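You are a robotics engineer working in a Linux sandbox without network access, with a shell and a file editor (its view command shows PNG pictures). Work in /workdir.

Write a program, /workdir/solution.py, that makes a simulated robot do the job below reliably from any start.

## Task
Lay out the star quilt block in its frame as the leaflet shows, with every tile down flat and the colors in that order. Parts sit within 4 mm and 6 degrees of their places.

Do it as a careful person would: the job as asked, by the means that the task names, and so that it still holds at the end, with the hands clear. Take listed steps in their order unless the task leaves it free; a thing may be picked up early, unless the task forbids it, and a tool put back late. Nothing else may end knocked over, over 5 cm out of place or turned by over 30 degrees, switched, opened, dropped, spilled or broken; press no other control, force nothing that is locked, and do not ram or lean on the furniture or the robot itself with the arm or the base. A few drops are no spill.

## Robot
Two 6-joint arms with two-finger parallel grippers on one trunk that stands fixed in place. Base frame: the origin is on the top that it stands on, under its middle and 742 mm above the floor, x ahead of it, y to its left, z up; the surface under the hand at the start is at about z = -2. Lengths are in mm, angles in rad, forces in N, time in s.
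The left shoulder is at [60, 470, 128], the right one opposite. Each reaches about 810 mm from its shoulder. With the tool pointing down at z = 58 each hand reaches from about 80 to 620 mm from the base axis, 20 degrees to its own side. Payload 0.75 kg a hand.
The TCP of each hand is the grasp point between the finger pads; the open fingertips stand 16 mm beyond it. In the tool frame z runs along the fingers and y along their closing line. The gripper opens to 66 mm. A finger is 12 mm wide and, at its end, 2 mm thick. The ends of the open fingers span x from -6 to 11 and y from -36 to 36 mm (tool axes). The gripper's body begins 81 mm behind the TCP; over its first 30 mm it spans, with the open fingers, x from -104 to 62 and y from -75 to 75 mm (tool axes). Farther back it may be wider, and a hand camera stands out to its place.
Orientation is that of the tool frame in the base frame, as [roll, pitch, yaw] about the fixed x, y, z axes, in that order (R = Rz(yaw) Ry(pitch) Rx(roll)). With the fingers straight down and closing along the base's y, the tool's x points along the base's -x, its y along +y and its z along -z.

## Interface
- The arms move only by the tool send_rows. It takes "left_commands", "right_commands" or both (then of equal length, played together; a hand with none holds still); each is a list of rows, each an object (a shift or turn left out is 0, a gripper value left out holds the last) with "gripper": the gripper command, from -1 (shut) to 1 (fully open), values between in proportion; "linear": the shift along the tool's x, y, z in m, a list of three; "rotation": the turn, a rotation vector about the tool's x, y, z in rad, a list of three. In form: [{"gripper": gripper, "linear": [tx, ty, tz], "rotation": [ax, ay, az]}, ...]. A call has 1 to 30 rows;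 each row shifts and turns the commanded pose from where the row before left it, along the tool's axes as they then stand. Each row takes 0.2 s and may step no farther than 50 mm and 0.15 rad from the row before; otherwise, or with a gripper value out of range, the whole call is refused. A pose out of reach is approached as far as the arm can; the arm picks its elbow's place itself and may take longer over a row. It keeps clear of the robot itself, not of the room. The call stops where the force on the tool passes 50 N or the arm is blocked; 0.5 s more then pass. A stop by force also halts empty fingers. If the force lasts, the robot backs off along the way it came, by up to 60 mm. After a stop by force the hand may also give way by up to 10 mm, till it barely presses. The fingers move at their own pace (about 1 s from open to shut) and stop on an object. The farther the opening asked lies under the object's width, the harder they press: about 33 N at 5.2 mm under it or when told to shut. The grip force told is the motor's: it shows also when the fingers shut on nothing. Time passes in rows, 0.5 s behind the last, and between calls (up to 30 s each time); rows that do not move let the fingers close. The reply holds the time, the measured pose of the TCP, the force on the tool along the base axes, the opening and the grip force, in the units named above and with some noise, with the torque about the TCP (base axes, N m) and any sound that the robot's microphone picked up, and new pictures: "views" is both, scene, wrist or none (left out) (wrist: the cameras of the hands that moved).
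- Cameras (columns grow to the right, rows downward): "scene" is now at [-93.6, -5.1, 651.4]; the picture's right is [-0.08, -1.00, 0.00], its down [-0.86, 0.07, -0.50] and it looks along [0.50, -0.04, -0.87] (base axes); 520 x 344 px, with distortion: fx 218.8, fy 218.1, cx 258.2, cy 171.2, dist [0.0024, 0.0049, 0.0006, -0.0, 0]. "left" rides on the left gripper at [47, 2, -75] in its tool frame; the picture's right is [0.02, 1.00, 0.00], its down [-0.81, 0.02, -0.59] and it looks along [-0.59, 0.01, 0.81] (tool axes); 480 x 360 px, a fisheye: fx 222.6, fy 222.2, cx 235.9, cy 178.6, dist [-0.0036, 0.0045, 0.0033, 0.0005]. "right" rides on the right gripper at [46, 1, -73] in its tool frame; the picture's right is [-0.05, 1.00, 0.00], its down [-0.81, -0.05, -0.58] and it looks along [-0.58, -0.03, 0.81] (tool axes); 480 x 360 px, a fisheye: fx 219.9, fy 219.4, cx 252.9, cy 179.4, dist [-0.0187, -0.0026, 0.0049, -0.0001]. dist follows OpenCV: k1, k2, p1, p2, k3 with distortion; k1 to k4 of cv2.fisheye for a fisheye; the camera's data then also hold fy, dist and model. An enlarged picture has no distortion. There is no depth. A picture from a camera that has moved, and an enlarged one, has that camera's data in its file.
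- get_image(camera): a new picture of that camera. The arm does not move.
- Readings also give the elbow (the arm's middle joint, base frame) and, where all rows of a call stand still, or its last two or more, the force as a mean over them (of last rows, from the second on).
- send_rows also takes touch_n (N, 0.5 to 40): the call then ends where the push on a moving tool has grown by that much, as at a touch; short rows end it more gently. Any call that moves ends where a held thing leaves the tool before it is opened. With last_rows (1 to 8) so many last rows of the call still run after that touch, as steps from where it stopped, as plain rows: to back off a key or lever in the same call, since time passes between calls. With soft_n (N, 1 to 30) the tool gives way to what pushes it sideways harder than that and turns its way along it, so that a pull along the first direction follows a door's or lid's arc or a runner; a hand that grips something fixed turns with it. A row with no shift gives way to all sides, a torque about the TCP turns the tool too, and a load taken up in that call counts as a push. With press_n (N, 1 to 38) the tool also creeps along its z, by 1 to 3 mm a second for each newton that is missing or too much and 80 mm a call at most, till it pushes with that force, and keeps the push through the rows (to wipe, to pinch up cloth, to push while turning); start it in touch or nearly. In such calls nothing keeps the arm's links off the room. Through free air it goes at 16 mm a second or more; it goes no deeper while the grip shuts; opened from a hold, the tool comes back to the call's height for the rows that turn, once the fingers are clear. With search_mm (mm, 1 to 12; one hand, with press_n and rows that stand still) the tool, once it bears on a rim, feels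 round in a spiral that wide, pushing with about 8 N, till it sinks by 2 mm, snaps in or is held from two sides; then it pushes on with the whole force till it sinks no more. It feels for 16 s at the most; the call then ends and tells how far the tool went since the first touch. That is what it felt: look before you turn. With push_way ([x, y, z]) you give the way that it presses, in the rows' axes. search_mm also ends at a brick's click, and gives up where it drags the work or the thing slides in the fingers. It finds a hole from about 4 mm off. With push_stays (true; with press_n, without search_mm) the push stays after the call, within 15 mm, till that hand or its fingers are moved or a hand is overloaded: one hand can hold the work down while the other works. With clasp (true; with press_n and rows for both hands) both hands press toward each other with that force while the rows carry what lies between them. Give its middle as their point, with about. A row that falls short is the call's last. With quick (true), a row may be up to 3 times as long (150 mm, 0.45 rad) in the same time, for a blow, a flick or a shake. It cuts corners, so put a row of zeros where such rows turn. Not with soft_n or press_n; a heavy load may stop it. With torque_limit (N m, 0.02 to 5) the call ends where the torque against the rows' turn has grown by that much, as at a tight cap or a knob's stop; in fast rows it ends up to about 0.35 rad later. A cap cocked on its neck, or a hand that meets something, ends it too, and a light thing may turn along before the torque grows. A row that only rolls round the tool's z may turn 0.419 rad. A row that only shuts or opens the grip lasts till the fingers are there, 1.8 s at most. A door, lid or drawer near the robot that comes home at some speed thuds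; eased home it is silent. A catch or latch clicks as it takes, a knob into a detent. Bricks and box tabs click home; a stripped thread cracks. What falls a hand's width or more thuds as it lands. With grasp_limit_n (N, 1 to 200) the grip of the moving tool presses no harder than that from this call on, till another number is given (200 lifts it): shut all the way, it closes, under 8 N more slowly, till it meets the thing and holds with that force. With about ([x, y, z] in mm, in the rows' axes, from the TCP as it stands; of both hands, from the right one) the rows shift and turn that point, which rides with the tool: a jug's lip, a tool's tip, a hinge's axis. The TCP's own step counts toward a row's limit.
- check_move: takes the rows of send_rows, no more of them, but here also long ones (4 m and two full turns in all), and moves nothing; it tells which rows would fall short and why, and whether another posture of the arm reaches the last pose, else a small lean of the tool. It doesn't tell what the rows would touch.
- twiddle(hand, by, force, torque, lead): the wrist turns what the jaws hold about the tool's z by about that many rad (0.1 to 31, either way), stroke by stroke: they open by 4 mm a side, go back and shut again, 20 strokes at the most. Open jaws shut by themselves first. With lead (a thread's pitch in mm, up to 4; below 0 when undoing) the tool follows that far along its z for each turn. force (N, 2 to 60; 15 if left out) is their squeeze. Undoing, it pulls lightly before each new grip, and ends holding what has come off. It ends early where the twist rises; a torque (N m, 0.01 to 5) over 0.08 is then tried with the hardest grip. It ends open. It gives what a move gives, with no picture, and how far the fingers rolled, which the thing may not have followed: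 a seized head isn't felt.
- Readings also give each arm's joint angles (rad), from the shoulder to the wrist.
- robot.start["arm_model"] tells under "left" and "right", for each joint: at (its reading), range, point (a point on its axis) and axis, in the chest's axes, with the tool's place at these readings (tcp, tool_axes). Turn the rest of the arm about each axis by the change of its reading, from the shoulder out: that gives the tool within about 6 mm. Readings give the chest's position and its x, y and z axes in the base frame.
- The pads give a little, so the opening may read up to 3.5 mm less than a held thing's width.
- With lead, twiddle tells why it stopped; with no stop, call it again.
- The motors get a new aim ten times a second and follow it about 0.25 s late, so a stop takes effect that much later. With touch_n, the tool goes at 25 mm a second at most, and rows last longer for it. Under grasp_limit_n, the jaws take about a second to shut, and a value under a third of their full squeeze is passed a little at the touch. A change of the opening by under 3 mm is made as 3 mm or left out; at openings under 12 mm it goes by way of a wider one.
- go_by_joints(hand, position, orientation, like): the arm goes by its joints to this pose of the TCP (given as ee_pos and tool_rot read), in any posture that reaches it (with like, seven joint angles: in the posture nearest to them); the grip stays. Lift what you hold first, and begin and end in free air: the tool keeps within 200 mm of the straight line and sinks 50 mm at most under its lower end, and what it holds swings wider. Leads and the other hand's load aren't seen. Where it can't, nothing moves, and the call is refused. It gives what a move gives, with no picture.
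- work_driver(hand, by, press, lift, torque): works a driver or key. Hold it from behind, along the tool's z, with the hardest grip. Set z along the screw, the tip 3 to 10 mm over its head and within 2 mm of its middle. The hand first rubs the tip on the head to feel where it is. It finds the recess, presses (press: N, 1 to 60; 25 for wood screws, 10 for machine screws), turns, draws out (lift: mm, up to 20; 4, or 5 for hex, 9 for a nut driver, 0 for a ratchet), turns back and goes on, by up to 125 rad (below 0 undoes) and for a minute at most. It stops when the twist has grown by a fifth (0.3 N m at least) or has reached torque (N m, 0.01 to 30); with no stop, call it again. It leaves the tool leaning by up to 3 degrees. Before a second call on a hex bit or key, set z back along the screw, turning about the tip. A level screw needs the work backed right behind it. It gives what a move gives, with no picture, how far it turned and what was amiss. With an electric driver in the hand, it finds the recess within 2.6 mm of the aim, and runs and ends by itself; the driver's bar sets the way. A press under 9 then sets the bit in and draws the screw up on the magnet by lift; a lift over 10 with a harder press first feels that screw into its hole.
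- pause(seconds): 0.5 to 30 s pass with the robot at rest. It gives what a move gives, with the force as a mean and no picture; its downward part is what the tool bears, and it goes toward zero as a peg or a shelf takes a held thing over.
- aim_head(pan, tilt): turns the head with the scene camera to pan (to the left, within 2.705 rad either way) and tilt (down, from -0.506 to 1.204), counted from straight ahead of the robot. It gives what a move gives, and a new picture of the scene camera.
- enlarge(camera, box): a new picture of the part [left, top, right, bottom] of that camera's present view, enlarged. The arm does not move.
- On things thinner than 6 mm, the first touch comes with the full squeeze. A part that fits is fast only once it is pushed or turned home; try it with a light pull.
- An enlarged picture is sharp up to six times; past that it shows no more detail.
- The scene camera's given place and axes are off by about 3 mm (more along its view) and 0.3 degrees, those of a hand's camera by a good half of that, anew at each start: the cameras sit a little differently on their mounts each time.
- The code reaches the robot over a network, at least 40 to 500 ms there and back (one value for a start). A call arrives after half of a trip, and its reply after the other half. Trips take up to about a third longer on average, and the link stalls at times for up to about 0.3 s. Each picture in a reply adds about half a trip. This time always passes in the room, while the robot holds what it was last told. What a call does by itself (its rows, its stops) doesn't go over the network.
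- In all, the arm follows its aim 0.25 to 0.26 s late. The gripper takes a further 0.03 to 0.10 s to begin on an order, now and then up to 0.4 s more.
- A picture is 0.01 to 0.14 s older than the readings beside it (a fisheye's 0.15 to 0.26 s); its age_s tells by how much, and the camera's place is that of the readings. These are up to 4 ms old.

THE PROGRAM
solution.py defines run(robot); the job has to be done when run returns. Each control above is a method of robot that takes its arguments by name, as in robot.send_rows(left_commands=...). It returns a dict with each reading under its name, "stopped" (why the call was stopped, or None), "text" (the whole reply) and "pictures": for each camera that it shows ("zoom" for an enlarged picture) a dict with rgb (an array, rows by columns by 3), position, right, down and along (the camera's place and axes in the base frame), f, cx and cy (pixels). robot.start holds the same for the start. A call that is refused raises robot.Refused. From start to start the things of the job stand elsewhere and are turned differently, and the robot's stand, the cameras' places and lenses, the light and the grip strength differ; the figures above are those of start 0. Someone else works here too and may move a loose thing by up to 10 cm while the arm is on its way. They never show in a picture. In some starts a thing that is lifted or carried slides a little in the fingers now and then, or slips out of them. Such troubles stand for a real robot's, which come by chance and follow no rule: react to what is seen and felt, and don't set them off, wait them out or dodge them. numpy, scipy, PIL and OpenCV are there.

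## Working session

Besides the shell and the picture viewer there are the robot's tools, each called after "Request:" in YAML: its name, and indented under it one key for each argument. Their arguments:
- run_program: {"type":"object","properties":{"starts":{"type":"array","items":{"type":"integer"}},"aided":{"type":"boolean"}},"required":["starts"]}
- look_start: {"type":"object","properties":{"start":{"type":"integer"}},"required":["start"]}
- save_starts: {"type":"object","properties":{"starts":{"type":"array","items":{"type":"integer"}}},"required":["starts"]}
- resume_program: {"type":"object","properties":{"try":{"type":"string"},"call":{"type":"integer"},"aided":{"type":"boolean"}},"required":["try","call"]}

Start 0 reads:
clock: 0.0
left_ee_pos: [327.0, 132.7, 216.7]
left_tool_rot: [3.124, -0.014, 3.136]
left_ft_force: [-0.5, 0.6, -0.7]
left_ft_torque: [0.0, 0.01, 0.02]
left_opening: 65.9
left_grasp_force: 0.1
left_joint angles: [0.901, 0.262, 0.0, 1.262, 0.0, 1.641, 0.895]
left_elbow: [143.9, 364.0, 402.0]
right_ee_pos: [323.2, -139.8, 216.2]
right_tool_rot: [-3.122, -0.016, -3.135]
right_ft_force: [-0.4, 0.4, -0.5]
right_ft_torque: [0.03, 0.02, 0.01]
right_opening: 65.9
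right_grasp_force: 0.0
right_joint angles: [0.897, 0.232, 0.0, 1.307, 0.0, 1.627, 0.89]
right_elbow: [138.9, -371.1, 406.1]
chest position: [0.1, 0.1, 128.0]
chest axes: [[1.0, 0.0003, 0.0], [-0.0003, 1.0, 0.0], [0.0, 0.0, 1.0]]
head pan, tilt: [-0.077, 1.049]
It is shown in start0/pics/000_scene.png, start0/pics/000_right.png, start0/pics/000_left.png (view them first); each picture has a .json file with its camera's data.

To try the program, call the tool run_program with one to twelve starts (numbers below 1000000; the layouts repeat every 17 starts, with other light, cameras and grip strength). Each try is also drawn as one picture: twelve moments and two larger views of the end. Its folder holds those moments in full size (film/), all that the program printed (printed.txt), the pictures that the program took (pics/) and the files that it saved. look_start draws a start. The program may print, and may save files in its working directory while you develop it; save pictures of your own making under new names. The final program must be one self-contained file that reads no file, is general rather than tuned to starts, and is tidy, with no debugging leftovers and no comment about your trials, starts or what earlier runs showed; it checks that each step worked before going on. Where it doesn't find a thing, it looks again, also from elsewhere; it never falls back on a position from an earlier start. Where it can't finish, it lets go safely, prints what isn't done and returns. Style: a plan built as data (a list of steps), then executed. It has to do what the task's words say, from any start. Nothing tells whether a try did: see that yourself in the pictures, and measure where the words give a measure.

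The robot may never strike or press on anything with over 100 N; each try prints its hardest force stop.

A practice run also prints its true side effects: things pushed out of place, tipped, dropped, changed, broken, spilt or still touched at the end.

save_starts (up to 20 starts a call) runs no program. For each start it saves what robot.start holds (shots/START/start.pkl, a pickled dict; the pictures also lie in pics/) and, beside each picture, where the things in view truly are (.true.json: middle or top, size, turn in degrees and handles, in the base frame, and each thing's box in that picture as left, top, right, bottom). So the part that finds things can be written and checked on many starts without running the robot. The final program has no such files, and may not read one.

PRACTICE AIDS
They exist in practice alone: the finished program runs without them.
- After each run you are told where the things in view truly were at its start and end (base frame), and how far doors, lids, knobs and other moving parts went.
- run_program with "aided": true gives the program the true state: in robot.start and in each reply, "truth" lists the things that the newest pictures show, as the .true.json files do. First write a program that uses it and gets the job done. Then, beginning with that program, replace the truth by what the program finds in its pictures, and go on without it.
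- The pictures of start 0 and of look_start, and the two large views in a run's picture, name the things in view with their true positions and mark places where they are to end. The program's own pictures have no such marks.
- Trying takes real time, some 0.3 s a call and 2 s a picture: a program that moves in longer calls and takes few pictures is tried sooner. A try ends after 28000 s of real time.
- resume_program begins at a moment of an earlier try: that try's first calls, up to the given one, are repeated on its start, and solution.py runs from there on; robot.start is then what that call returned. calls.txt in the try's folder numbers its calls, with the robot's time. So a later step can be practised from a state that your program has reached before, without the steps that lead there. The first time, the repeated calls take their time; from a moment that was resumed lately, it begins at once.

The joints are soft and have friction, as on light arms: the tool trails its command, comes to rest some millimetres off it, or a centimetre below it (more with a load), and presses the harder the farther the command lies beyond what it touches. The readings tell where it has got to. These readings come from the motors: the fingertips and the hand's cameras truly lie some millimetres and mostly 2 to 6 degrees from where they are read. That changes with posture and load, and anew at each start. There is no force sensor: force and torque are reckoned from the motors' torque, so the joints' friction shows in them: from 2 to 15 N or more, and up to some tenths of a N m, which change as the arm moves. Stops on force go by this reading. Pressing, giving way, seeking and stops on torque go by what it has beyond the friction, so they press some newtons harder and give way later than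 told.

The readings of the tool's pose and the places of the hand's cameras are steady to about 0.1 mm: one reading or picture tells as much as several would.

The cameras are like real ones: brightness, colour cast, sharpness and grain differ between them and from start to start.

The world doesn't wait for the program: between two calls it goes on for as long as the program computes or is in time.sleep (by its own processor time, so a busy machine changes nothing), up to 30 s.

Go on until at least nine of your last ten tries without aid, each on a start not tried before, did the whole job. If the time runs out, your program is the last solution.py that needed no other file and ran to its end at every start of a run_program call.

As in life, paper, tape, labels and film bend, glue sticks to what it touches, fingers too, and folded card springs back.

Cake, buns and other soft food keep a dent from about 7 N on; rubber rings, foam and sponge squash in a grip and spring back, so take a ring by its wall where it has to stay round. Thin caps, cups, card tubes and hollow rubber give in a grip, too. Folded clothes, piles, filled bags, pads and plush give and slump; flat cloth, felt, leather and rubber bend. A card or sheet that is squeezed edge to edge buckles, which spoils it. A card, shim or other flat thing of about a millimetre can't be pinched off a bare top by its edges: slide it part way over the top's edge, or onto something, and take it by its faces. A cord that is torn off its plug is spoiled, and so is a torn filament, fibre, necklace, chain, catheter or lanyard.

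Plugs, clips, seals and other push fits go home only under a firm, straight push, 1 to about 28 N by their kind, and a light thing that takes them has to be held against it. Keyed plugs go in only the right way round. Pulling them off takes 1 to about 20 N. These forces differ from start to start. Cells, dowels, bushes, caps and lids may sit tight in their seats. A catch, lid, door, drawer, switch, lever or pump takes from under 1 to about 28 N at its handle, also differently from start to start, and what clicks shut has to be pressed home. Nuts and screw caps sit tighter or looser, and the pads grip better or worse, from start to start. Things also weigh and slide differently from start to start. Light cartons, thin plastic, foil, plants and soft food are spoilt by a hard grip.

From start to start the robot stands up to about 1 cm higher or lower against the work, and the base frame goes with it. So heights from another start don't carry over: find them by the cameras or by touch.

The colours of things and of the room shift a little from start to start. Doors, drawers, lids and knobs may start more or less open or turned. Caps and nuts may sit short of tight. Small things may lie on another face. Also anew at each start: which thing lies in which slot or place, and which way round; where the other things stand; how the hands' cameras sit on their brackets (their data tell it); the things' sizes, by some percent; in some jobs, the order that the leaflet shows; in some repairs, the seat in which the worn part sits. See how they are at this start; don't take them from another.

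```bash
cd /workdir; ls -laR . | head -50; for f in start0/pics/*.json; do echo $f; cat $f; echo; done; nproc; python3 -V
```

```text
.:
total 16
drwxr-xr-x  4 agent agent 4096 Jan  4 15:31 .
drwxr-xr-x 22 root  root  4096 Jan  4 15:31 ..
drwxr-xr-x  2 agent agent 4096 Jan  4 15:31 pics
drwxr-xr-x  3 agent agent 4096 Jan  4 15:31 start0

./pics:
total 8
drwxr-xr-x 2 agent agent 4096 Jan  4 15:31 .
drwxr-xr-x 4 agent agent 4096 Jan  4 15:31 ..

./start0:
total 12
drwxr-xr-x 3 agent agent 4096 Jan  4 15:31 .
drwxr-xr-x 4 agent agent 4096 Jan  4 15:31 ..
drwxr-xr-x 2 agent agent 4096 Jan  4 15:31 pics

./start0/pics:
total 776
drwxr-xr-x 2 agent agent   4096 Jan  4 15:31 .
drwxr-xr-x 3 agent agent   4096 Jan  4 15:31 ..
-rw-r--r-- 1 agent agent    270 Jan  1  1970 000_left.json
-rw-r--r-- 1 agent agent 233942 Jan  1  1970 000_left.png
-rw-r--r-- 1 agent agent    276 Jan  1  1970 000_right.json
-rw-r--r-- 1 agent agent 247701 Jan  1  1970 000_right.png
-rw-r--r-- 1 agent agent    269 Jan  1  1970 000_scene.json
-rw-r--r-- 1 agent agent 284716 Jan  1  1970 000_scene.png
start0/pics/000_left.json
{"position": [281.0, 134.2, 292.5], "right": [-0.0119, 0.9998, 0.0131], "down": [0.8152, 0.0021, 0.5791], "along": [0.579, 0.0176, -0.8151], "f": 222.6, "cx": 235.9, "cy": 178.6, "fy": 222.2, "dist": [-0.0036, 0.0045, 0.0033, 0.0005], "model": "fisheye", "age_s": 0.225}
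start0/pics/000_right.json
{"position": [279.2, -136.2, 289.5], "right": [0.0488, 0.9986, -0.0166], "down": [0.8212, -0.0306, 0.5698], "along": [0.5686, -0.0414, -0.8216], "f": 219.9, "cx": 252.9, "cy": 179.4, "fy": 219.4, "dist": [-0.0187, -0.0026, 0.0049, -0.0001], "model": "fisheye", "age_s": 0.244}
start0/pics/000_scene.json
{"position": [-93.6, -5.1, 651.4], "right": [-0.0768, -0.997, 0.0], "down": [-0.8646, 0.0666, -0.4981], "along": [0.4966, -0.0383, -0.8671], "f": 218.8, "cx": 258.2, "cy": 171.2, "fy": 218.1, "dist": [0.0024, 0.0049, 0.0006, -0.0, 0], "model": "radial", "age_s": 0.089}
2
Python 3.13.15
```

View /workdir/start0/pics/000_scene.png

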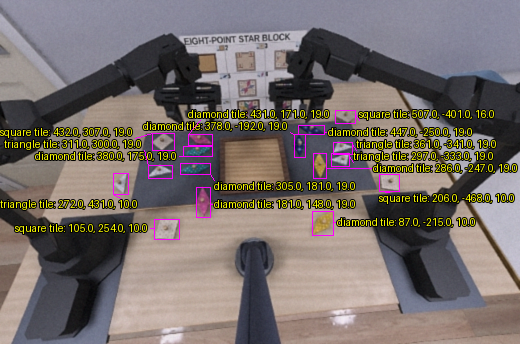

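View /workdir/start0/pics/000_right.png

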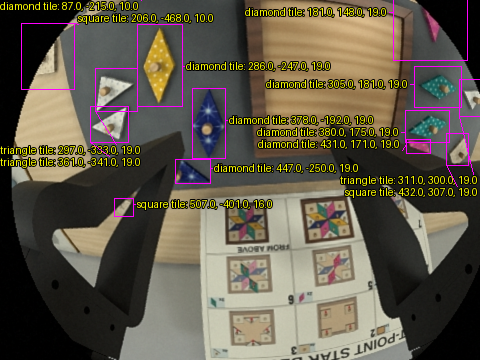

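View /workdir/start0/pics/000_left.png

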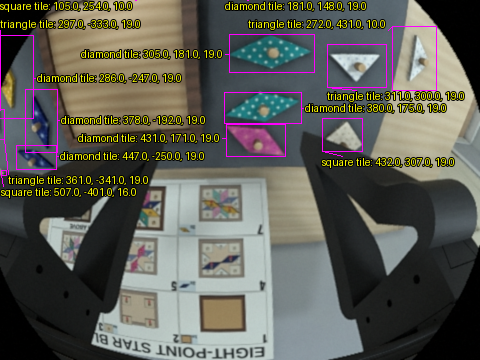

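Request:
save_starts:
  starts: [0,1,2,3,4,5,6,7,8,9,10,11,12,13,14,15,16,17,18,19]

```text
shots/0: start.pkl, pics/000_scene.true.json, pics/000_right.true.json, pics/000_left.true.json
shots/1: start.pkl, pics/000_scene.true.json, pics/000_right.true.json, pics/000_left.true.json
shots/2: start.pkl, pics/000_scene.true.json, pics/000_right.true.json, pics/000_left.true.json
shots/3: start.pkl, pics/000_scene.true.json, pics/000_right.true.json, pics/000_left.true.json
shots/4: start.pkl, pics/000_scene.true.json, pics/000_right.true.json, pics/000_left.true.json
shots/5: start.pkl, pics/000_scene.true.json, pics/000_right.true.json, pics/000_left.true.json
shots/6: start.pkl, pics/000_scene.true.json, pics/000_right.true.json, pics/000_left.true.json
shots/7: start.pkl, pics/000_scene.true.json, pics/000_right.true.json, pics/000_left.true.json
shots/8: start.pkl, pics/000_scene.true.json, pics/000_right.true.json, pics/000_left.true.json
shots/9: start.pkl, pics/000_scene.true.json, pics/000_right.true.json, pics/000_left.true.json
shots/10: start.pkl, pics/000_scene.true.json, pics/000_right.true.json, pics/000_left.true.json
shots/11: start.pkl, pics/000_scene.true.json, pics/000_right.true.json, pics/000_left.true.json
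shots/12: start.pkl, pics/000_scene.true.json, pics/000_right.true.json, pics/000_left.true.json
shots/13: start.pkl, pics/000_scene.true.json, pics/000_right.true.json, pics/000_left.true.json
shots/14: start.pkl, pics/000_scene.true.json, pics/000_right.true.json, pics/000_left.true.json
shots/15: start.pkl, pics/000_scene.true.json, pics/000_right.true.json, pics/000_left.true.json
shots/16: start.pkl, pics/000_scene.true.json, pics/000_right.true.json, pics/000_left.true.json
shots/17: start.pkl, pics/000_scene.true.json, pics/000_right.true.json, pics/000_left.true.json
shots/18: start.pkl, pics/000_scene.true.json, pics/000_right.true.json, pics/000_left.true.json
shots/19: start.pkl, pics/000_scene.true.json, pics/000_right.true.json, pics/000_left.true.json
```

Request:
look_start:
  start: 1

```text
clock: 0.0
left_ee_pos: [328.6, 129.4, 213.8]
left_tool_rot: [3.124, -0.014, 3.136]
left_ft_force: [-0.4, 0.4, 0.7]
left_ft_torque: [0.0, 0.03, 0.05]
left_opening: 66.0
left_grasp_force: 0.0
left_joint angles: [0.902, 0.274, 0.0, 1.255, 0.002, 1.637, 0.897]
left_elbow: [146.1, 361.1, 400.8]
right_ee_pos: [337.1, -96.9, 213.2]
right_tool_rot: [-3.122, -0.016, -3.131]
right_ft_force: [-0.6, 0.2, 0.0]
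right_ft_torque: [-0.01, 0.01, -0.02]
right_opening: 66.0
right_grasp_force: 0.0
right_joint angles: [0.932, 0.4, 0.0, 1.066, 0.002, 1.702, 0.922]
right_elbow: [161.9, -332.0, 381.1]
chest position: [0.2, 0.0, 127.9]
chest axes: [[1.0, 0.0, 0.0], [0.0, 1.0, 0.0], [0.0, 0.0, 1.0]]
head pan, tilt: [-0.099, 0.967]
pictures: runs/002_start1/pics/000_scene.png, runs/002_start1/pics/000_right.png, runs/002_start1/pics/000_left.png
```

```bash
cd /workdir; cat shots/0/pics/000_scene.true.json | python3 -c "
import json,sys
d=json.load(sys.stdin)
print(type(d))
if isinstance(d,dict):
  for k,v in d.items():
    if isinstance(v,list):
      print(k)
      for e in v: print('  ',e)
    else: print(k,v)
else:
  for e in d: print(e)
"; python3 -c "
import pickle
d=pickle.load(open('shots/0/start.pkl','rb'))
for k,v in d.items():
  if k=='pictures':
    for c,p in v.items(): print(c,{a:(b.shape if a=='rgb' else b) for a,b in p.items()})
  else: print(k,repr(v))
"; ls shots/0/pics; pip list 2>/dev/null
```

```text
<class 'dict'>
time_s 0.0
things
   {'name': 'diamond tile', 'centre': [378.0, -192.0, 19.0], 'size': [103.0, 42.0, 23.0], 'yaw': -8.0, 'tilt': 0, 'foot_top_z': [8.0, 30.0], 'box': [294, 134, 305, 157]}
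   {'name': 'diamond tile', 'centre': [181.0, 148.0, 19.0], 'size': [103.0, 42.0, 23.0], 'yaw': -175.0, 'tilt': 0, 'foot_top_z': [8.0, 30.0], 'box': [196, 187, 210, 217]}
   {'name': 'diamond tile', 'centre': [380.0, 175.0, 19.0], 'size': [103.0, 42.0, 23.0], 'yaw': 104.0, 'tilt': 0, 'foot_top_z': [8.0, 30.0], 'box': [183, 146, 212, 156]}
   {'name': 'diamond tile', 'centre': [87.0, -215.0, 10.0], 'size': [103.0, 42.0, 23.0], 'yaw': -50.0, 'tilt': 0, 'foot_top_z': [-2.0, 21.0], 'box': [312, 211, 333, 235]}
   {'name': 'diamond tile', 'centre': [447.0, -250.0, 19.0], 'size': [103.0, 42.0, 23.0], 'yaw': -116.0, 'tilt': 0, 'foot_top_z': [8.0, 30.0], 'box': [298, 125, 324, 134]}
   {'name': 'diamond tile', 'centre': [431.0, 171.0, 19.0], 'size': [103.0, 42.0, 23.0], 'yaw': -119.0, 'tilt': 0, 'foot_top_z': [8.0, 30.0], 'box': [188, 134, 212, 145]}
   {'name': 'diamond tile', 'centre': [305.0, 181.0, 19.0], 'size': [103.0, 42.0, 23.0], 'yaw': -84.0, 'tilt': 0, 'foot_top_z': [8.0, 30.0], 'box': [180, 163, 210, 174]}
   {'name': 'diamond tile', 'centre': [286.0, -247.0, 19.0], 'size': [103.0, 42.0, 23.0], 'yaw': 171.0, 'tilt': 0, 'foot_top_z': [8.0, 30.0], 'box': [313, 153, 326, 178]}
   {'name': 'triangle tile', 'centre': [311.0, 300.0, 19.0], 'size': [78.0, 39.0, 23.0], 'yaw': -79.0, 'tilt': 0, 'foot_top_z': [8.0, 30.0], 'box': [148, 165, 172, 178]}
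   {'name': 'triangle tile', 'centre': [272.0, 431.0, 10.0], 'size': [78.0, 39.0, 23.0], 'yaw': 5.0, 'tilt': 0, 'foot_top_z': [-2.0, 21.0], 'box': [113, 173, 128, 194]}
   {'name': 'triangle tile', 'centre': [297.0, -333.0, 19.0], 'size': [78.0, 39.0, 23.0], 'yaw': 109.0, 'tilt': 0, 'foot_top_z': [8.0, 30.0], 'box': [331, 153, 349, 166]}
   {'name': 'triangle tile', 'centre': [361.0, -341.0, 19.0], 'size': [78.0, 39.0, 23.0], 'yaw': -77.0, 'tilt': 0, 'foot_top_z': [8.0, 30.0], 'box': [333, 142, 352, 154]}
   {'name': 'square tile', 'centre': [105.0, 254.0, 10.0], 'size': [56.0, 56.0, 23.0], 'yaw': 171.0, 'tilt': 0, 'foot_top_z': [-2.0, 21.0], 'box': [154, 219, 179, 239]}
   {'name': 'square tile', 'centre': [432.0, 307.0, 19.0], 'size': [56.0, 56.0, 23.0], 'yaw': 47.0, 'tilt': 0, 'foot_top_z': [8.0, 30.0], 'box': [152, 133, 174, 150]}
   {'name': 'square tile', 'centre': [206.0, -468.0, 10.0], 'size': [56.0, 56.0, 23.0], 'yaw': -14.0, 'tilt': 0, 'foot_top_z': [-2.0, 21.0], 'box': [379, 174, 399, 191]}
   {'name': 'square tile', 'centre': [507.0, -401.0, 16.0], 'size': [56.0, 56.0, 23.0], 'yaw': -53.0, 'tilt': 10, 'foot_top_z': [-2.0, 34.0], 'box': [335, 110, 355, 123]}
stopped None
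text 'clock: 0.0\nleft_ee_pos: [327.0, 132.7, 216.7]\nleft_tool_rot: [3.124, -0.014, 3.136]\nleft_ft_force: [-0.5, 0.6, -0.7]\nleft_ft_torque: [0.0, 0.01, 0.02]\nleft_opening: 65.9\nleft_grasp_force: 0.1\nleft_joint angles: [0.901, 0.262, 0.0, 1.262, 0.0, 1.641, 0.895]\nleft_elbow: [143.9, 364.0, 402.0]\nright_ee_pos: [323.2, -139.8, 216.2]\nright_tool_rot: [-3.122, -0.016, -3.135]\nright_ft_force: [-0.4, 0.4, -0.5]\nright_ft_torque: [0.03, 0.02, 0.01]\nright_opening: 65.9\nright_grasp_force: 0.0\nright_joint angles: [0.897, 0.232, 0.0, 1.307, 0.0, 1.627, 0.89]\nright_elbow: [138.9, -371.1, 406.1]\nchest position: [0.1, 0.1, 128.0]\nchest axes: [[1.0, 0.0003, 0.0], [-0.0003, 1.0, 0.0], [0.0, 0.0, 1.0]]\nhead pan, tilt: [-0.077, 1.049]'
clock 0.0
left_ee_pos [327.0, 132.7, 216.7]
left_tool_rot [3.124, -0.014, 3.136]
left_ft_force [-0.5, 0.6, -0.7]
left_ft_torque [0.0, 0.01, 0.02]
left_opening 65.9
left_grasp_force 0.1
left_joint angles [0.901, 0.262, 0.0, 1.262, 0.0, 1.641, 0.895]
left_elbow [143.9, 364.0, 402.0]
right_ee_pos [323.2, -139.8, 216.2]
right_tool_rot [-3.122, -0.016, -3.135]
right_ft_force [-0.4, 0.4, -0.5]
right_ft_torque [0.03, 0.02, 0.01]
right_opening 65.9
right_grasp_force 0.0
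right_joint angles [0.897, 0.232, 0.0, 1.307, 0.0, 1.627, 0.89]
right_elbow [138.9, -371.1, 406.1]
chest position [0.1, 0.1, 128.0]
chest axes [[1.0, 0.0003, 0.0], [-0.0003, 1.0, 0.0], [0.0, 0.0, 1.0]]
head pan, tilt [-0.077, 1.049]
scene {'position': array([-93.6,  -5.1, 651.4]), 'right': array([-0.0768, -0.997 ,  0.    ]), 'down': array([-0.8646,  0.0666, -0.4981]), 'along': array([ 0.4966, -0.0383, -0.8671]), 'f': 218.8, 'cx': 258.2, 'cy': 171.2, 'fy': 218.1, 'dist': array([ 0.0024,  0.0049,  0.0006, -0.    ,  0.    ]), 'model': 'radial', 'age_s': 0.089, 'rgb': (344, 520, 3)}
right {'position': array([ 279.2, -136.2,  289.5]), 'right': array([ 0.0488,  0.9986, -0.0166]), 'down': array([ 0.8212, -0.0306,  0.5698]), 'along': array([ 0.5686, -0.0414, -0.8216]), 'f': 219.9, 'cx': 252.9, 'cy': 179.4, 'fy': 219.4, 'dist': array([-0.0187, -0.0026,  0.0049, -0.0001]), 'model': 'fisheye', 'age_s': 0.244, 'rgb': (360, 480, 3)}
left {'position': array([281. , 134.2, 292.5]), 'right': array([-0.0119,  0.9998,  0.0131]), 'down': array([0.8152, 0.0021, 0.5791]), 'along': array([ 0.579 ,  0.0176, -0.8151]), 'f': 222.6, 'cx': 235.9, 'cy': 178.6, 'fy': 222.2, 'dist': array([-0.0036,  0.0045,  0.0033,  0.0005]), 'model': 'fisheye', 'age_s': 0.225, 'rgb': (360, 480, 3)}
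arm_model {'left': {'at': [0.90076, 0.26197, 0.0, 1.26257, 0.0007, 1.64009, 0.89448], 'range': [[-3.05433, 3.05433], [-1.81514, 1.22173], [0.0, 0.0], [0.03491, 3.10669], [-3.05433, 3.05433], [-1.8326, 2.19911], [-3.05433, 3.05433]], 'point': [[60.0, 470.0, -48.0], [60.0, 470.0, 0.0], [60.0, 470.0, 0.0], [144.0, 364.0, 274.4], [268.0, 207.4, 283.6], [330.0, 129.1, 288.3], [328.5, 131.0, 183.6]], 'axis': [[0.0, 0.0, -1.0], [0.7839, 0.6209, 0.0], [0.0, 0.0, 0.0], [0.7839, 0.6209, 0.0], [-0.6203, 0.783, -0.0463], [0.7839, 0.6209, -0.0006], [0.0148, -0.0177, 0.9997]], 'slides': [False, False, False, False, False, False, False], 'tcp': [327.2, 132.6, 88.6], 'tool_axes': [[-0.9999, 0.0055, 0.0141], [0.0057, 0.9998, 0.0176], [-0.014, 0.0177, -0.9997]]}, 'right': {'at': [0.8978, 0.23213, 0.0, 1.30673, 0.00052, 1.62717, 0.89012], 'range': [[-3.05433, 3.05433], [-1.81514, 1.22173], [0.0, 0.0], [0.03491, 3.10669], [-3.05433, 3.05433], [-1.8326, 2.19911], [-3.05433, 3.05433]], 'point': [[60.0, -470.0, -48.0], [60.0, -470.0, 0.0], [60.0, -470.0, 0.0], [139.1, -370.7, 278.3], [263.8, -214.4, 284.7], [326.1, -136.3, 287.9], [324.4, -138.2, 183.2]], 'axis': [[0.0, 0.0, 1.0], [-0.7819, 0.6234, 0.0], [0.0, 0.0, 0.0], [-0.7819, 0.6234, 0.0], [0.623, 0.7815, 0.0319], [-0.7819, 0.6233, 0.0005], [-0.0156, -0.0188, -0.9997]], 'slides': [False, False, False, False, False, False, False], 'tcp': [323.0, -140.0, 88.2], 'tool_axes': [[-0.9999, -0.0067, 0.0149], [-0.007, 0.9998, -0.0187], [-0.0148, -0.0188, -0.9997]]}}
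000_left.json
000_left.png
000_left.true.json
000_right.json
000_right.png
000_right.true.json
000_scene.json
000_scene.png
000_scene.true.json
```

View /workdir/runs/002_start1/pics/000_scene.png

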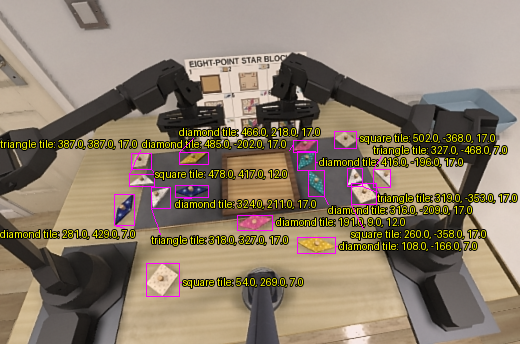

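```bash
cd /workdir; mkdir -p tmp; python3 -c "
import pickle,cv2,numpy as np,json
ims=[]
for s in range(20):
    d=pickle.load(open(f'shots/{s}/start.pkl','rb'))
    im=d['pictures']['scene']['rgb'][20:320,60:460]
    im=cv2.resize(im,None,fx=1.6,fy=1.6,interpolation=cv2.INTER_CUBIC)
    cv2.putText(im,str(s),(5,25),0,1,(255,0,0),2)
    ims.append(im)
    t=json.load(open(f'shots/{s}/pics/000_scene.true.json'))['things']
    print(s,len(t),d['head pan, tilt'],d['pictures']['scene']['position'], {(x['name'][:3],tuple(x['size'])) for x in t})
    print('   ',' '.join('%s(%d,%d,%d|%d)'%(x['name'][0],*x['centre'][:2],x['foot_top_z'][0],x['tilt']) for x in t))
for k in range(0,18,6):
    m=np.vstack([np.hstack(ims[k+i*3:k+i*3+3]) for i in range(2)])
    cv2.imwrite(f'tmp/m{k//6}.png',m[:,:,::-1])
"; python3 -c "
import cv2,scipy,numpy;print(cv2.__version__,scipy.__version__,numpy.__version__)"; ls $(python3 -c "import numpy,os;print(os.path.dirname(os.path.dirname(numpy.__file__)))"); free -g; which gcc g++
```

```text
0 16 [-0.077, 1.049] [-93.6  -5.1 651.4] {('dia', (103.0, 42.0, 23.0)), ('tri', (78.0, 39.0, 23.0)), ('squ', (56.0, 56.0, 23.0))}
    d(378,-192,8|0) d(181,148,8|0) d(380,175,8|0) d(87,-215,-2|0) d(447,-250,8|0) d(431,171,8|0) d(305,181,8|0) d(286,-247,8|0) t(311,300,8|0) t(272,431,-2|0) t(297,-333,8|0) t(361,-341,8|0) s(105,254,-2|0) s(432,307,8|0) s(206,-468,-2|0) s(507,-401,-2|10)
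1 16 [-0.099, 0.967] [-88.7  -7.2 657. ] {('tri', (85.0, 43.0, 25.0)), ('squ', (61.0, 61.0, 25.0)), ('dia', (112.0, 46.0, 25.0))}
    d(324,211,4|0) d(191,9,-7|15) d(416,-196,4|0) d(108,-166,-5|0) d(281,429,-5|0) d(485,-202,4|0) d(316,-209,4|0) d(466,218,4|0) t(318,327,4|0) t(387,387,4|0) t(319,-353,4|0) t(327,-468,-5|0) s(54,269,-5|0) s(478,417,-6|10) s(260,-358,4|0) s(502,-368,4|0)
2 16 [-0.164, 0.97] [-89.  -11.8 656.2] {('dia', (107.0, 44.0, 24.0)), ('tri', (81.0, 41.0, 24.0)), ('squ', (58.0, 58.0, 24.0))}
    d(537,-279,3|0) d(133,181,-6|0) d(455,-274,3|0) d(253,-273,-11|18) d(342,153,3|0) d(494,179,3|0) d(332,-320,3|0) d(430,140,3|0) t(357,290,3|0) t(309,386,-6|0) t(403,-430,3|0) t(544,-503,-12|11) s(145,296,-6|0) s(445,244,3|0) s(319,-507,-7|10) s(533,-409,3|0)
3 16 [0.129, 0.867] [-83.4  10.  664.5] {('squ', (61.0, 61.0, 25.0)), ('dia', (112.0, 46.0, 25.0)), ('tri', (86.0, 43.0, 25.0))}
    d(569,-175,6|0) d(337,322,6|0) d(463,-190,6|0) d(235,-188,-3|0) d(276,243,6|0) d(514,264,6|0) d(366,-160,6|0) d(424,245,6|0) t(362,483,-3|0) t(481,491,-3|0) t(358,-279,6|0) t(445,-329,6|0) s(230,404,-3|10) s(441,368,6|0) s(288,-387,6|0) s(589,-400,-3|12)
4 16 [-0.03, 0.845] [-81.6  -2.3 666.3] {('squ', (62.0, 62.0, 25.0)), ('tri', (86.0, 43.0, 25.0)), ('dia', (113.0, 47.0, 25.0))}
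    d(514,-134,2|0) d(457,164,2|0) d(263,264,2|0) d(201,-206,-13|13) d(304,-229,2|0) d(454,-240,2|0) d(376,178,2|0) d(516,158,2|0) t(391,261,2|0) t(456,382,-9|11) t(323,-368,2|0) t(290,-476,-8|0) s(270,424,-8|0) s(549,368,-8|11) s(231,-361,2|0) s(408,-361,2|0)
5 16 [-0.009, 1.152] [-1.005e+02 -4.000e-01  6.449e+02] {('squ', (61.0, 61.0, 25.0)), ('dia', (111.0, 46.0, 25.0)), ('tri', (85.0, 42.0, 25.0))}
    d(391,-311,1|0) d(212,329,-9|0) d(523,-112,1|0) d(104,-203,-9|0) d(501,42,1|0) d(425,72,1|0) d(305,-355,1|0) d(313,99,1|0) t(392,273,1|0) t(472,306,-15|12) t(291,-498,1|0) t(370,-479,1|0) s(288,221,1|0) s(521,200,1|0) s(156,-105,-9|0) s(467,-517,1|0)
6 16 [-0.028, 1.143] [-100.    -1.6  645.4] {('tri', (77.0, 39.0, 22.0)), ('dia', (101.0, 42.0, 22.0)), ('squ', (55.0, 55.0, 22.0))}
    d(526,-237,6|0) d(147,-12,-3|0) d(430,144,6|0) d(121,-277,-3|0) d(402,-271,6|0) d(347,145,6|0) d(256,182,6|0) d(470,-252,6|0) t(244,302,6|0) t(367,270,6|0) t(423,-447,6|0) t(500,-386,6|0) s(119,337,-3|0) s(427,375,-3|11) s(363,-499,-3|10) s(576,-408,6|0)
7 16 [0.061, 0.949] [-87.4   4.4 658.4] {('tri', (77.0, 39.0, 22.0)), ('dia', (101.0, 42.0, 22.0)), ('squ', (55.0, 55.0, 22.0))}
    d(394,-166,7|0) d(191,261,-4|8) d(486,236,7|0) d(193,-168,-7|14) d(305,268,7|0) d(312,-149,7|0) d(458,-121,7|0) d(403,303,7|0) t(312,519,-3|0) t(465,396,7|0) t(508,-373,-3|0) t(377,-378,-3|0) s(201,415,-3|13) s(533,506,-3|0) s(198,-353,-3|16) s(380,-306,7|0)
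8 16 [0.014, 1.054] [-93.5   0.8 650.5] {('dia', (117.0, 48.0, 26.0)), ('tri', (89.0, 45.0, 26.0)), ('squ', (64.0, 64.0, 26.0))}
    d(407,-156,4|0) d(302,344,4|0) d(482,-182,4|0) d(110,-140,-5|0) d(550,94,4|0) d(389,257,4|0) d(331,-165,4|0) d(476,256,4|0) t(412,426,4|0) t(502,472,-14|15) t(325,-290,4|0) t(385,-295,4|0) s(339,458,4|0) s(630,469,-5|0) s(180,-366,-5|0) s(467,-351,4|0)
9 16 [-0.058, 1.114] [-97.9  -3.6 647.4] {('squ', (55.0, 55.0, 23.0)), ('dia', (102.0, 42.0, 23.0)), ('tri', (78.0, 39.0, 23.0))}
    d(373,-238,9|0) d(298,-259,9|0) d(195,341,9|0) d(127,-141,-1|0) d(438,182,9|0) d(460,-246,9|0) d(303,205,9|0) d(362,186,9|0) t(342,328,9|0) t(392,426,-5|9) t(521,-445,-1|24) t(296,-482,-1|0) s(157,236,-1|11) s(516,404,-1|11) s(208,-469,-1|11) s(404,-373,9|0)
10 16 [0.089, 0.939] [-86.9   6.5 659.1] {('tri', (79.0, 40.0, 23.0)), ('squ', (57.0, 57.0, 23.0)), ('dia', (104.0, 43.0, 23.0))}
    d(343,-267,0|0) d(140,137,-10|0) d(380,267,0|0) d(444,-118,0|0) d(309,252,0|0) d(468,278,0|0) d(389,-153,0|0) d(518,-115,0|0) t(298,389,0|0) t(355,421,0|0) t(402,-251,0|0) t(473,-359,-10|0) s(107,269,-10|0) s(429,475,0|0) s(340,-387,-10|0) s(620,-324,-10|0)
11 16 [-0.063, 1.051] [-93.6  -4.1 651.3] {('squ', (61.0, 61.0, 25.0)), ('tri', (86.0, 43.0, 25.0)), ('dia', (113.0, 47.0, 25.0))}
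    d(303,-239,7|0) d(122,127,-2|0) d(478,193,7|0) d(90,-172,-2|0) d(317,182,7|0) d(472,-257,7|0) d(418,166,7|0) d(396,-244,7|0) t(291,286,7|0) t(416,408,-8|12) t(325,-416,7|0) t(405,-479,-13|20) s(220,322,-2|15) s(556,357,-2|10) s(276,-448,7|0) s(490,-443,7|0)
12 16 [0.051, 0.955] [-87.7   3.7 657.9] {('squ', (58.0, 58.0, 24.0)), ('tri', (81.0, 40.0, 24.0)), ('dia', (106.0, 44.0, 24.0))}
    d(346,-218,10|0) d(302,368,10|0) d(468,192,10|0) d(193,-203,10|0) d(333,251,10|0) d(421,-205,10|0) d(280,-179,10|0) d(381,209,10|0) t(347,470,-7|13) t(419,342,10|0) t(238,-413,-1|15) t(419,-313,10|0) s(259,447,9|0) s(493,446,0|8) s(210,-324,10|0) s(384,-430,0|12)
13 16 [0.187, 0.962] [-89.3  13.3 657.4] {('tri', (87.0, 43.0, 25.0)), ('dia', (114.0, 47.0, 25.0)), ('squ', (62.0, 62.0, 25.0))}
    d(328,-144,7|0) d(213,348,-4|8) d(464,276,7|0) d(116,-109,-5|7) d(266,-108,7|0) d(406,-144,7|0) d(347,296,7|0) d(404,283,7|0) t(335,523,-9|12) t(449,379,7|0) t(234,-252,7|0) t(369,-247,7|0) s(179,240,-3|8) s(541,485,-3|9) s(100,-326,-3|0) s(400,-374,-3|0)
14 16 [0.337, 0.972] [-92.6  23.6 656.7] {('tri', (85.0, 43.0, 25.0)), ('squ', (61.0, 61.0, 25.0)), ('dia', (112.0, 46.0, 25.0))}
    d(390,342,4|0) d(158,203,-8|7) d(499,-103,4|0) d(139,-97,-5|0) d(295,284,4|0) d(470,314,4|0) d(522,89,4|0) d(369,-135,4|0) t(257,523,-8|12) t(437,446,4|0) t(470,-255,4|0) t(602,-159,-5|0) s(209,395,4|0) s(456,521,4|0) s(311,-251,4|0) s(596,-314,-6|17)
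15 16 [-0.215, 1.011] [-92.6 -14.7 654. ] {('squ', (58.0, 58.0, 24.0)), ('tri', (81.0, 40.0, 24.0)), ('dia', (106.0, 44.0, 24.0))}
    d(332,-298,4|0) d(174,-111,-6|0) d(382,128,4|0) d(210,-324,-7|14) d(405,-341,4|0) d(508,110,4|0) d(489,-302,4|0) d(437,97,4|0) t(372,254,4|0) t(458,329,-6|9) t(352,-456,4|0) t(414,-487,4|0) s(181,306,-6|0) s(580,284,4|0) s(249,-501,4|0) s(531,-501,4|0)
16 16 [0.038, 0.864] [-82.7   3.  664.8] {('squ', (61.0, 61.0, 25.0)), ('dia', (112.0, 47.0, 25.0)), ('tri', (86.0, 43.0, 25.0))}
    d(451,228,3|0) d(286,193,3|0) d(561,-206,3|0) d(238,-203,-7|0) d(380,228,3|0) d(437,-233,3|0) d(363,-209,3|0) d(514,222,3|0) t(385,377,3|0) t(442,428,3|0) t(362,-292,3|0) t(401,-414,3|0) s(240,443,-7|10) s(531,335,3|0) s(302,-357,3|0) s(546,-411,3|0)
17 16 [-0.03, 1.08] [-95.6  -1.9 649.4] {('dia', (103.0, 42.0, 23.0)), ('tri', (78.0, 39.0, 23.0)), ('squ', (56.0, 56.0, 23.0))}
    d(378,-192,8|0) d(181,148,8|0) d(380,175,8|0) d(87,-215,-2|0) d(447,-250,8|0) d(431,171,8|0) d(305,181,8|0) d(286,-247,8|0) t(311,300,8|0) t(272,431,-2|0) t(297,-333,8|0) t(361,-341,8|0) s(105,254,-2|0) s(432,307,8|0) s(206,-468,-2|0) s(507,-401,-2|10)
18 16 [-0.028, 1.089] [-96.2  -1.8 648.7] {('tri', (85.0, 43.0, 25.0)), ('squ', (61.0, 61.0, 25.0)), ('dia', (112.0, 46.0, 25.0))}
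    d(324,211,4|0) d(191,9,-7|15) d(416,-196,4|0) d(108,-166,-5|0) d(281,429,-5|0) d(485,-202,4|0) d(316,-209,4|0) d(466,218,4|0) t(318,327,4|0) t(387,387,4|0) t(319,-353,4|0) t(327,-468,-5|0) s(54,269,-5|0) s(478,417,-6|10) s(260,-358,4|0) s(502,-368,4|0)
19 16 [-0.063, 0.937] [-86.7  -4.7 659.3] {('dia', (107.0, 44.0, 24.0)), ('tri', (81.0, 41.0, 24.0)), ('squ', (58.0, 58.0, 24.0))}
    d(537,-279,3|0) d(133,181,-6|0) d(455,-274,3|0) d(253,-273,-11|18) d(342,153,3|0) d(494,179,3|0) d(332,-320,3|0) d(430,140,3|0) t(357,290,3|0) t(309,386,-6|0) t(403,-430,3|0) t(544,-503,-12|11) s(145,296,-6|0) s(445,244,3|0) s(319,-507,-7|10) s(534,-408,3|0)
4.12.0 1.16.1 2.3.5
OpenGL
PIL
__pycache__
absl
absl_py-2.2.2.dist-info
etils
etils-1.12.0.dist-info
fsspec
fsspec-2024.12.0.dist-info
glfw
glfw-2.10.0.dist-info
importlib_resources
importlib_resources-6.4.4.dist-info
mujoco
mujoco-3.10.0.dist-info
mujoco.libs
numpy
numpy-2.3.5.dist-info
numpy.libs
pillow-12.3.0.dist-info
pillow.libs
pyopengl-3.1.10.dist-info
scipy
scipy-1.16.1.dist-info
scipy.libs
typing_extensions-4.15.0.dist-info
typing_extensions.py
zipp
zipp-3.21.0.dist-info
               total        used        free      shared  buff/cache   available
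Mem:               3           0           3           0           0           3
Swap:              0           0           0which: no gcc in (/usr/local/sbin:/usr/local/bin:/usr/sbin:/usr/bin:/sbin:/bin)
which: no g++ in (/usr/local/sbin:/usr/local/bin:/usr/sbin:/usr/bin:/sbin:/bin)
```

View /workdir/tmp/m0.png

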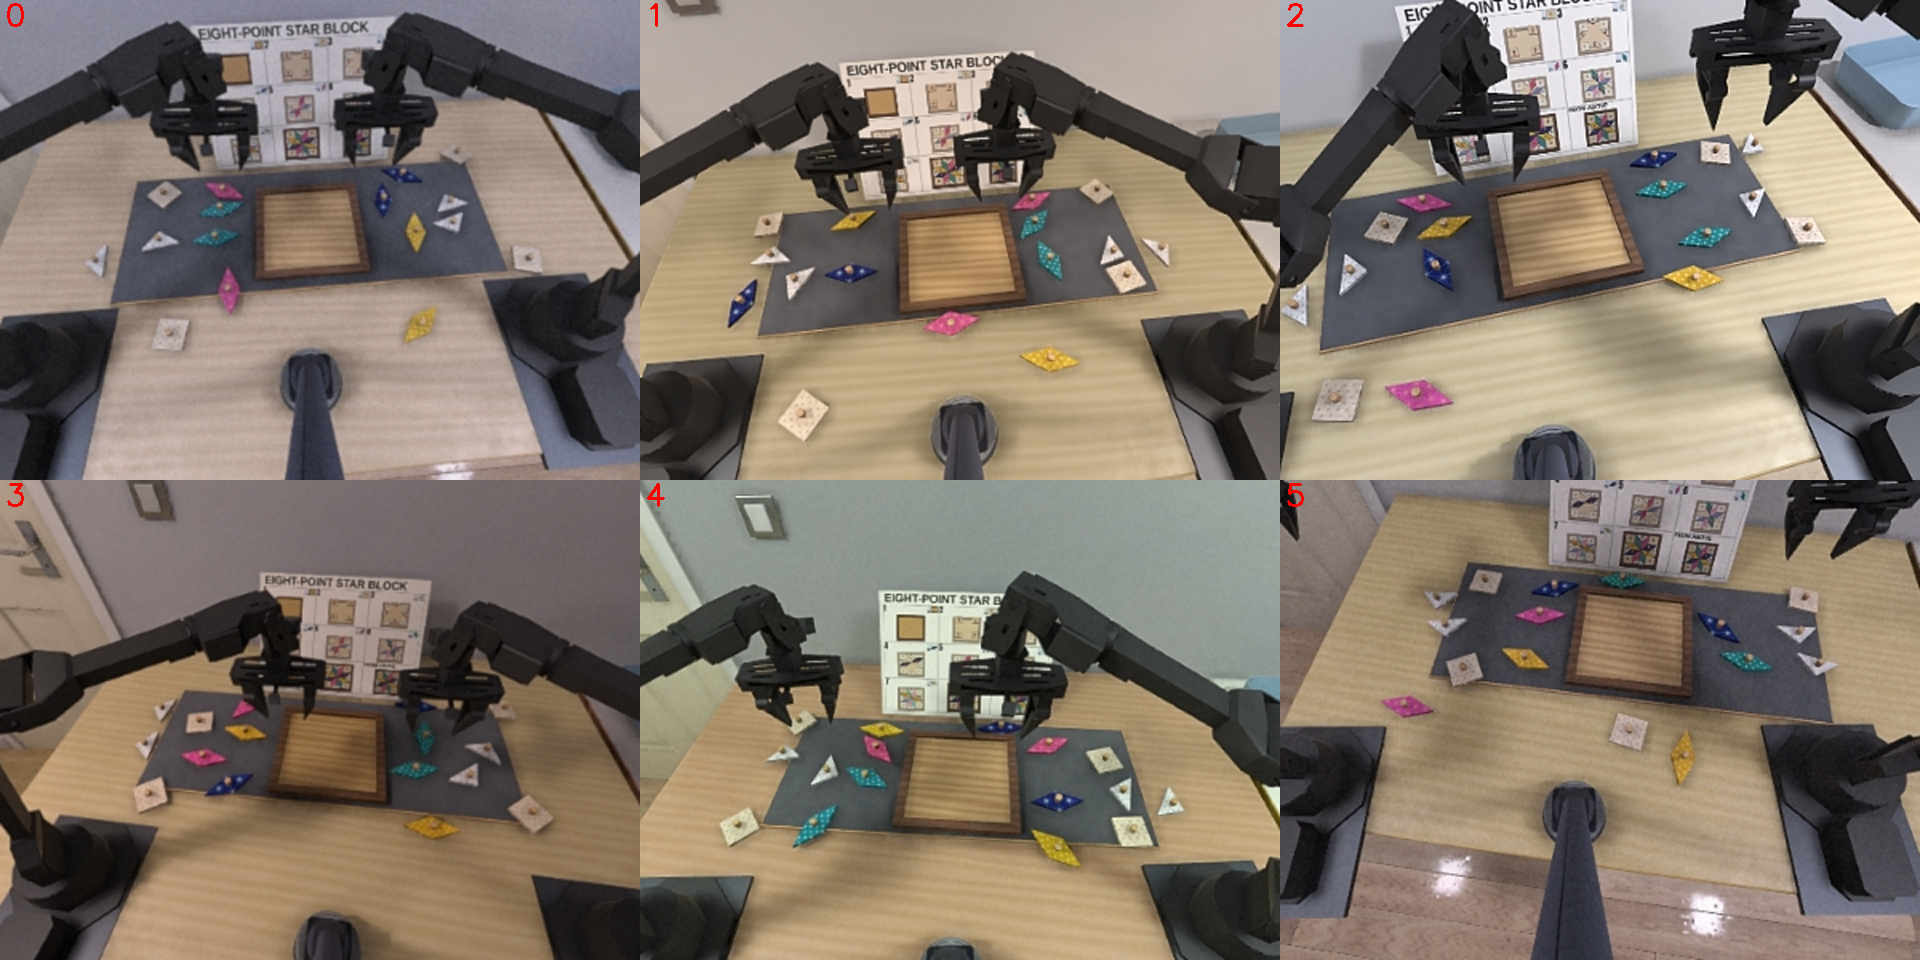

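View /workdir/tmp/m1.png

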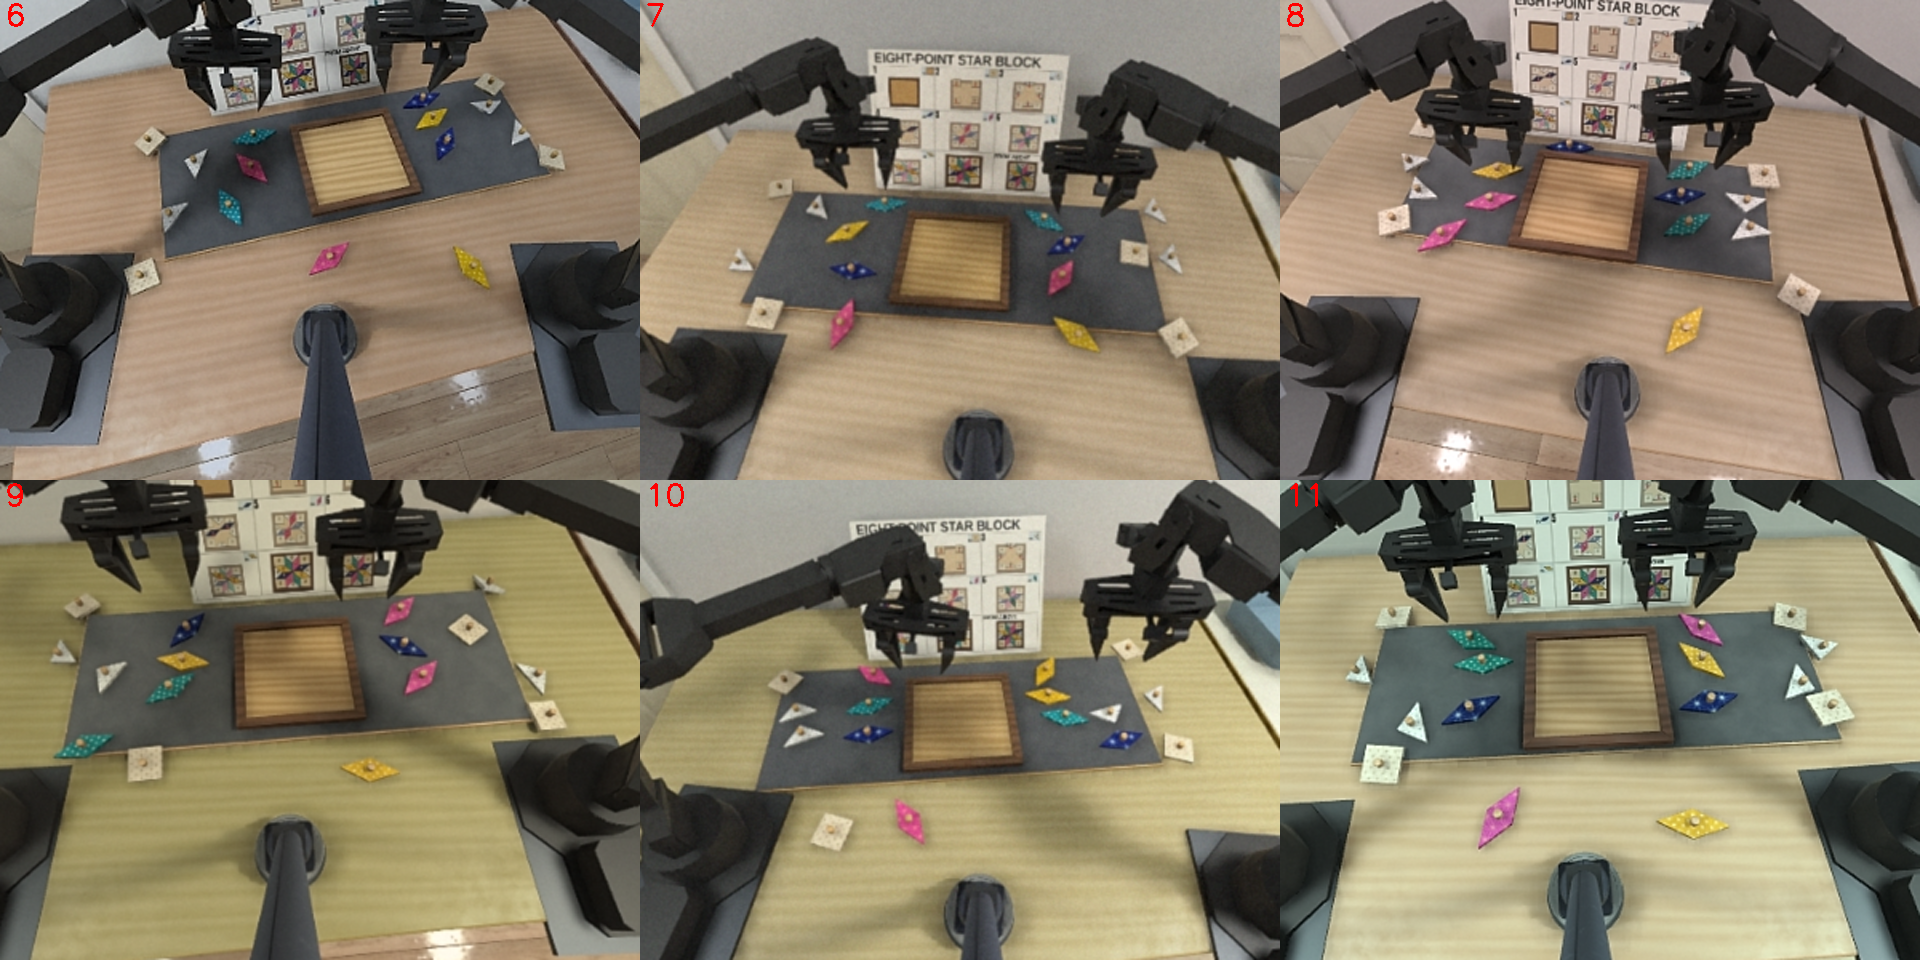

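```bash
cd /workdir; cat > solution.py <<'EOF'
import numpy as np, pickle, time
from scipy.spatial.transform import Rotation as Rot
def run(robot):
    log=[]
    r=robot.start
    print(r.get('truth'))
    r=robot.send_rows(left_commands=[{"linear":[0.0,0.04,-0.008]}]*8,right_commands=[{"linear":[0.0,-0.04,-0.008]}]*8,views="both")
    print(r['text']); log.append(r)
    r=robot.aim_head(pan=0,tilt=0.9); print(r['text']); log.append(r)
    p=r['pictures']['scene']
    def px(P):
        d=np.array(P)-p['position']; z=d@p['along']
        return p['cx']+p['f']*(d@p['right'])/z, p['cy']+p['f']*(d@p['down'])/z
    for P,w in [((600,0,130),70),((560,-50,70),40),((340,0,10),43),((340,0,10),30),((340,200,10),43),((340,-280,10),43),((340,-280,10),90)]:
        u,v=px(P)
        t=time.time()
        r=robot.enlarge(camera='scene',box=[int(u-w),int(v-w),int(u+w),int(v+w)]); log.append(r)
        print(r['text'],{k:(v.shape if k=='rgb' else v) for k,v in r['pictures']['zoom'].items()},time.time()-t)
    r=robot.enlarge(camera='left',box=[120,0,360,180]); log.append(r)
    print(r['text'],{k:(v.shape if k=='rgb' else v) for k,v in r['pictures']['zoom'].items()})
    r=robot.enlarge(camera='left',box=[0,0,480,360]); log.append(r)
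    print(r['text'],{k:(v.shape if k=='rgb' else v) for k,v in r['pictures']['zoom'].items()})
    print(r.keys())
    print(r.get('truth'))
    pickle.dump(log,open('log.pkl','wb'))
EOF
```

```text
(no output)
```

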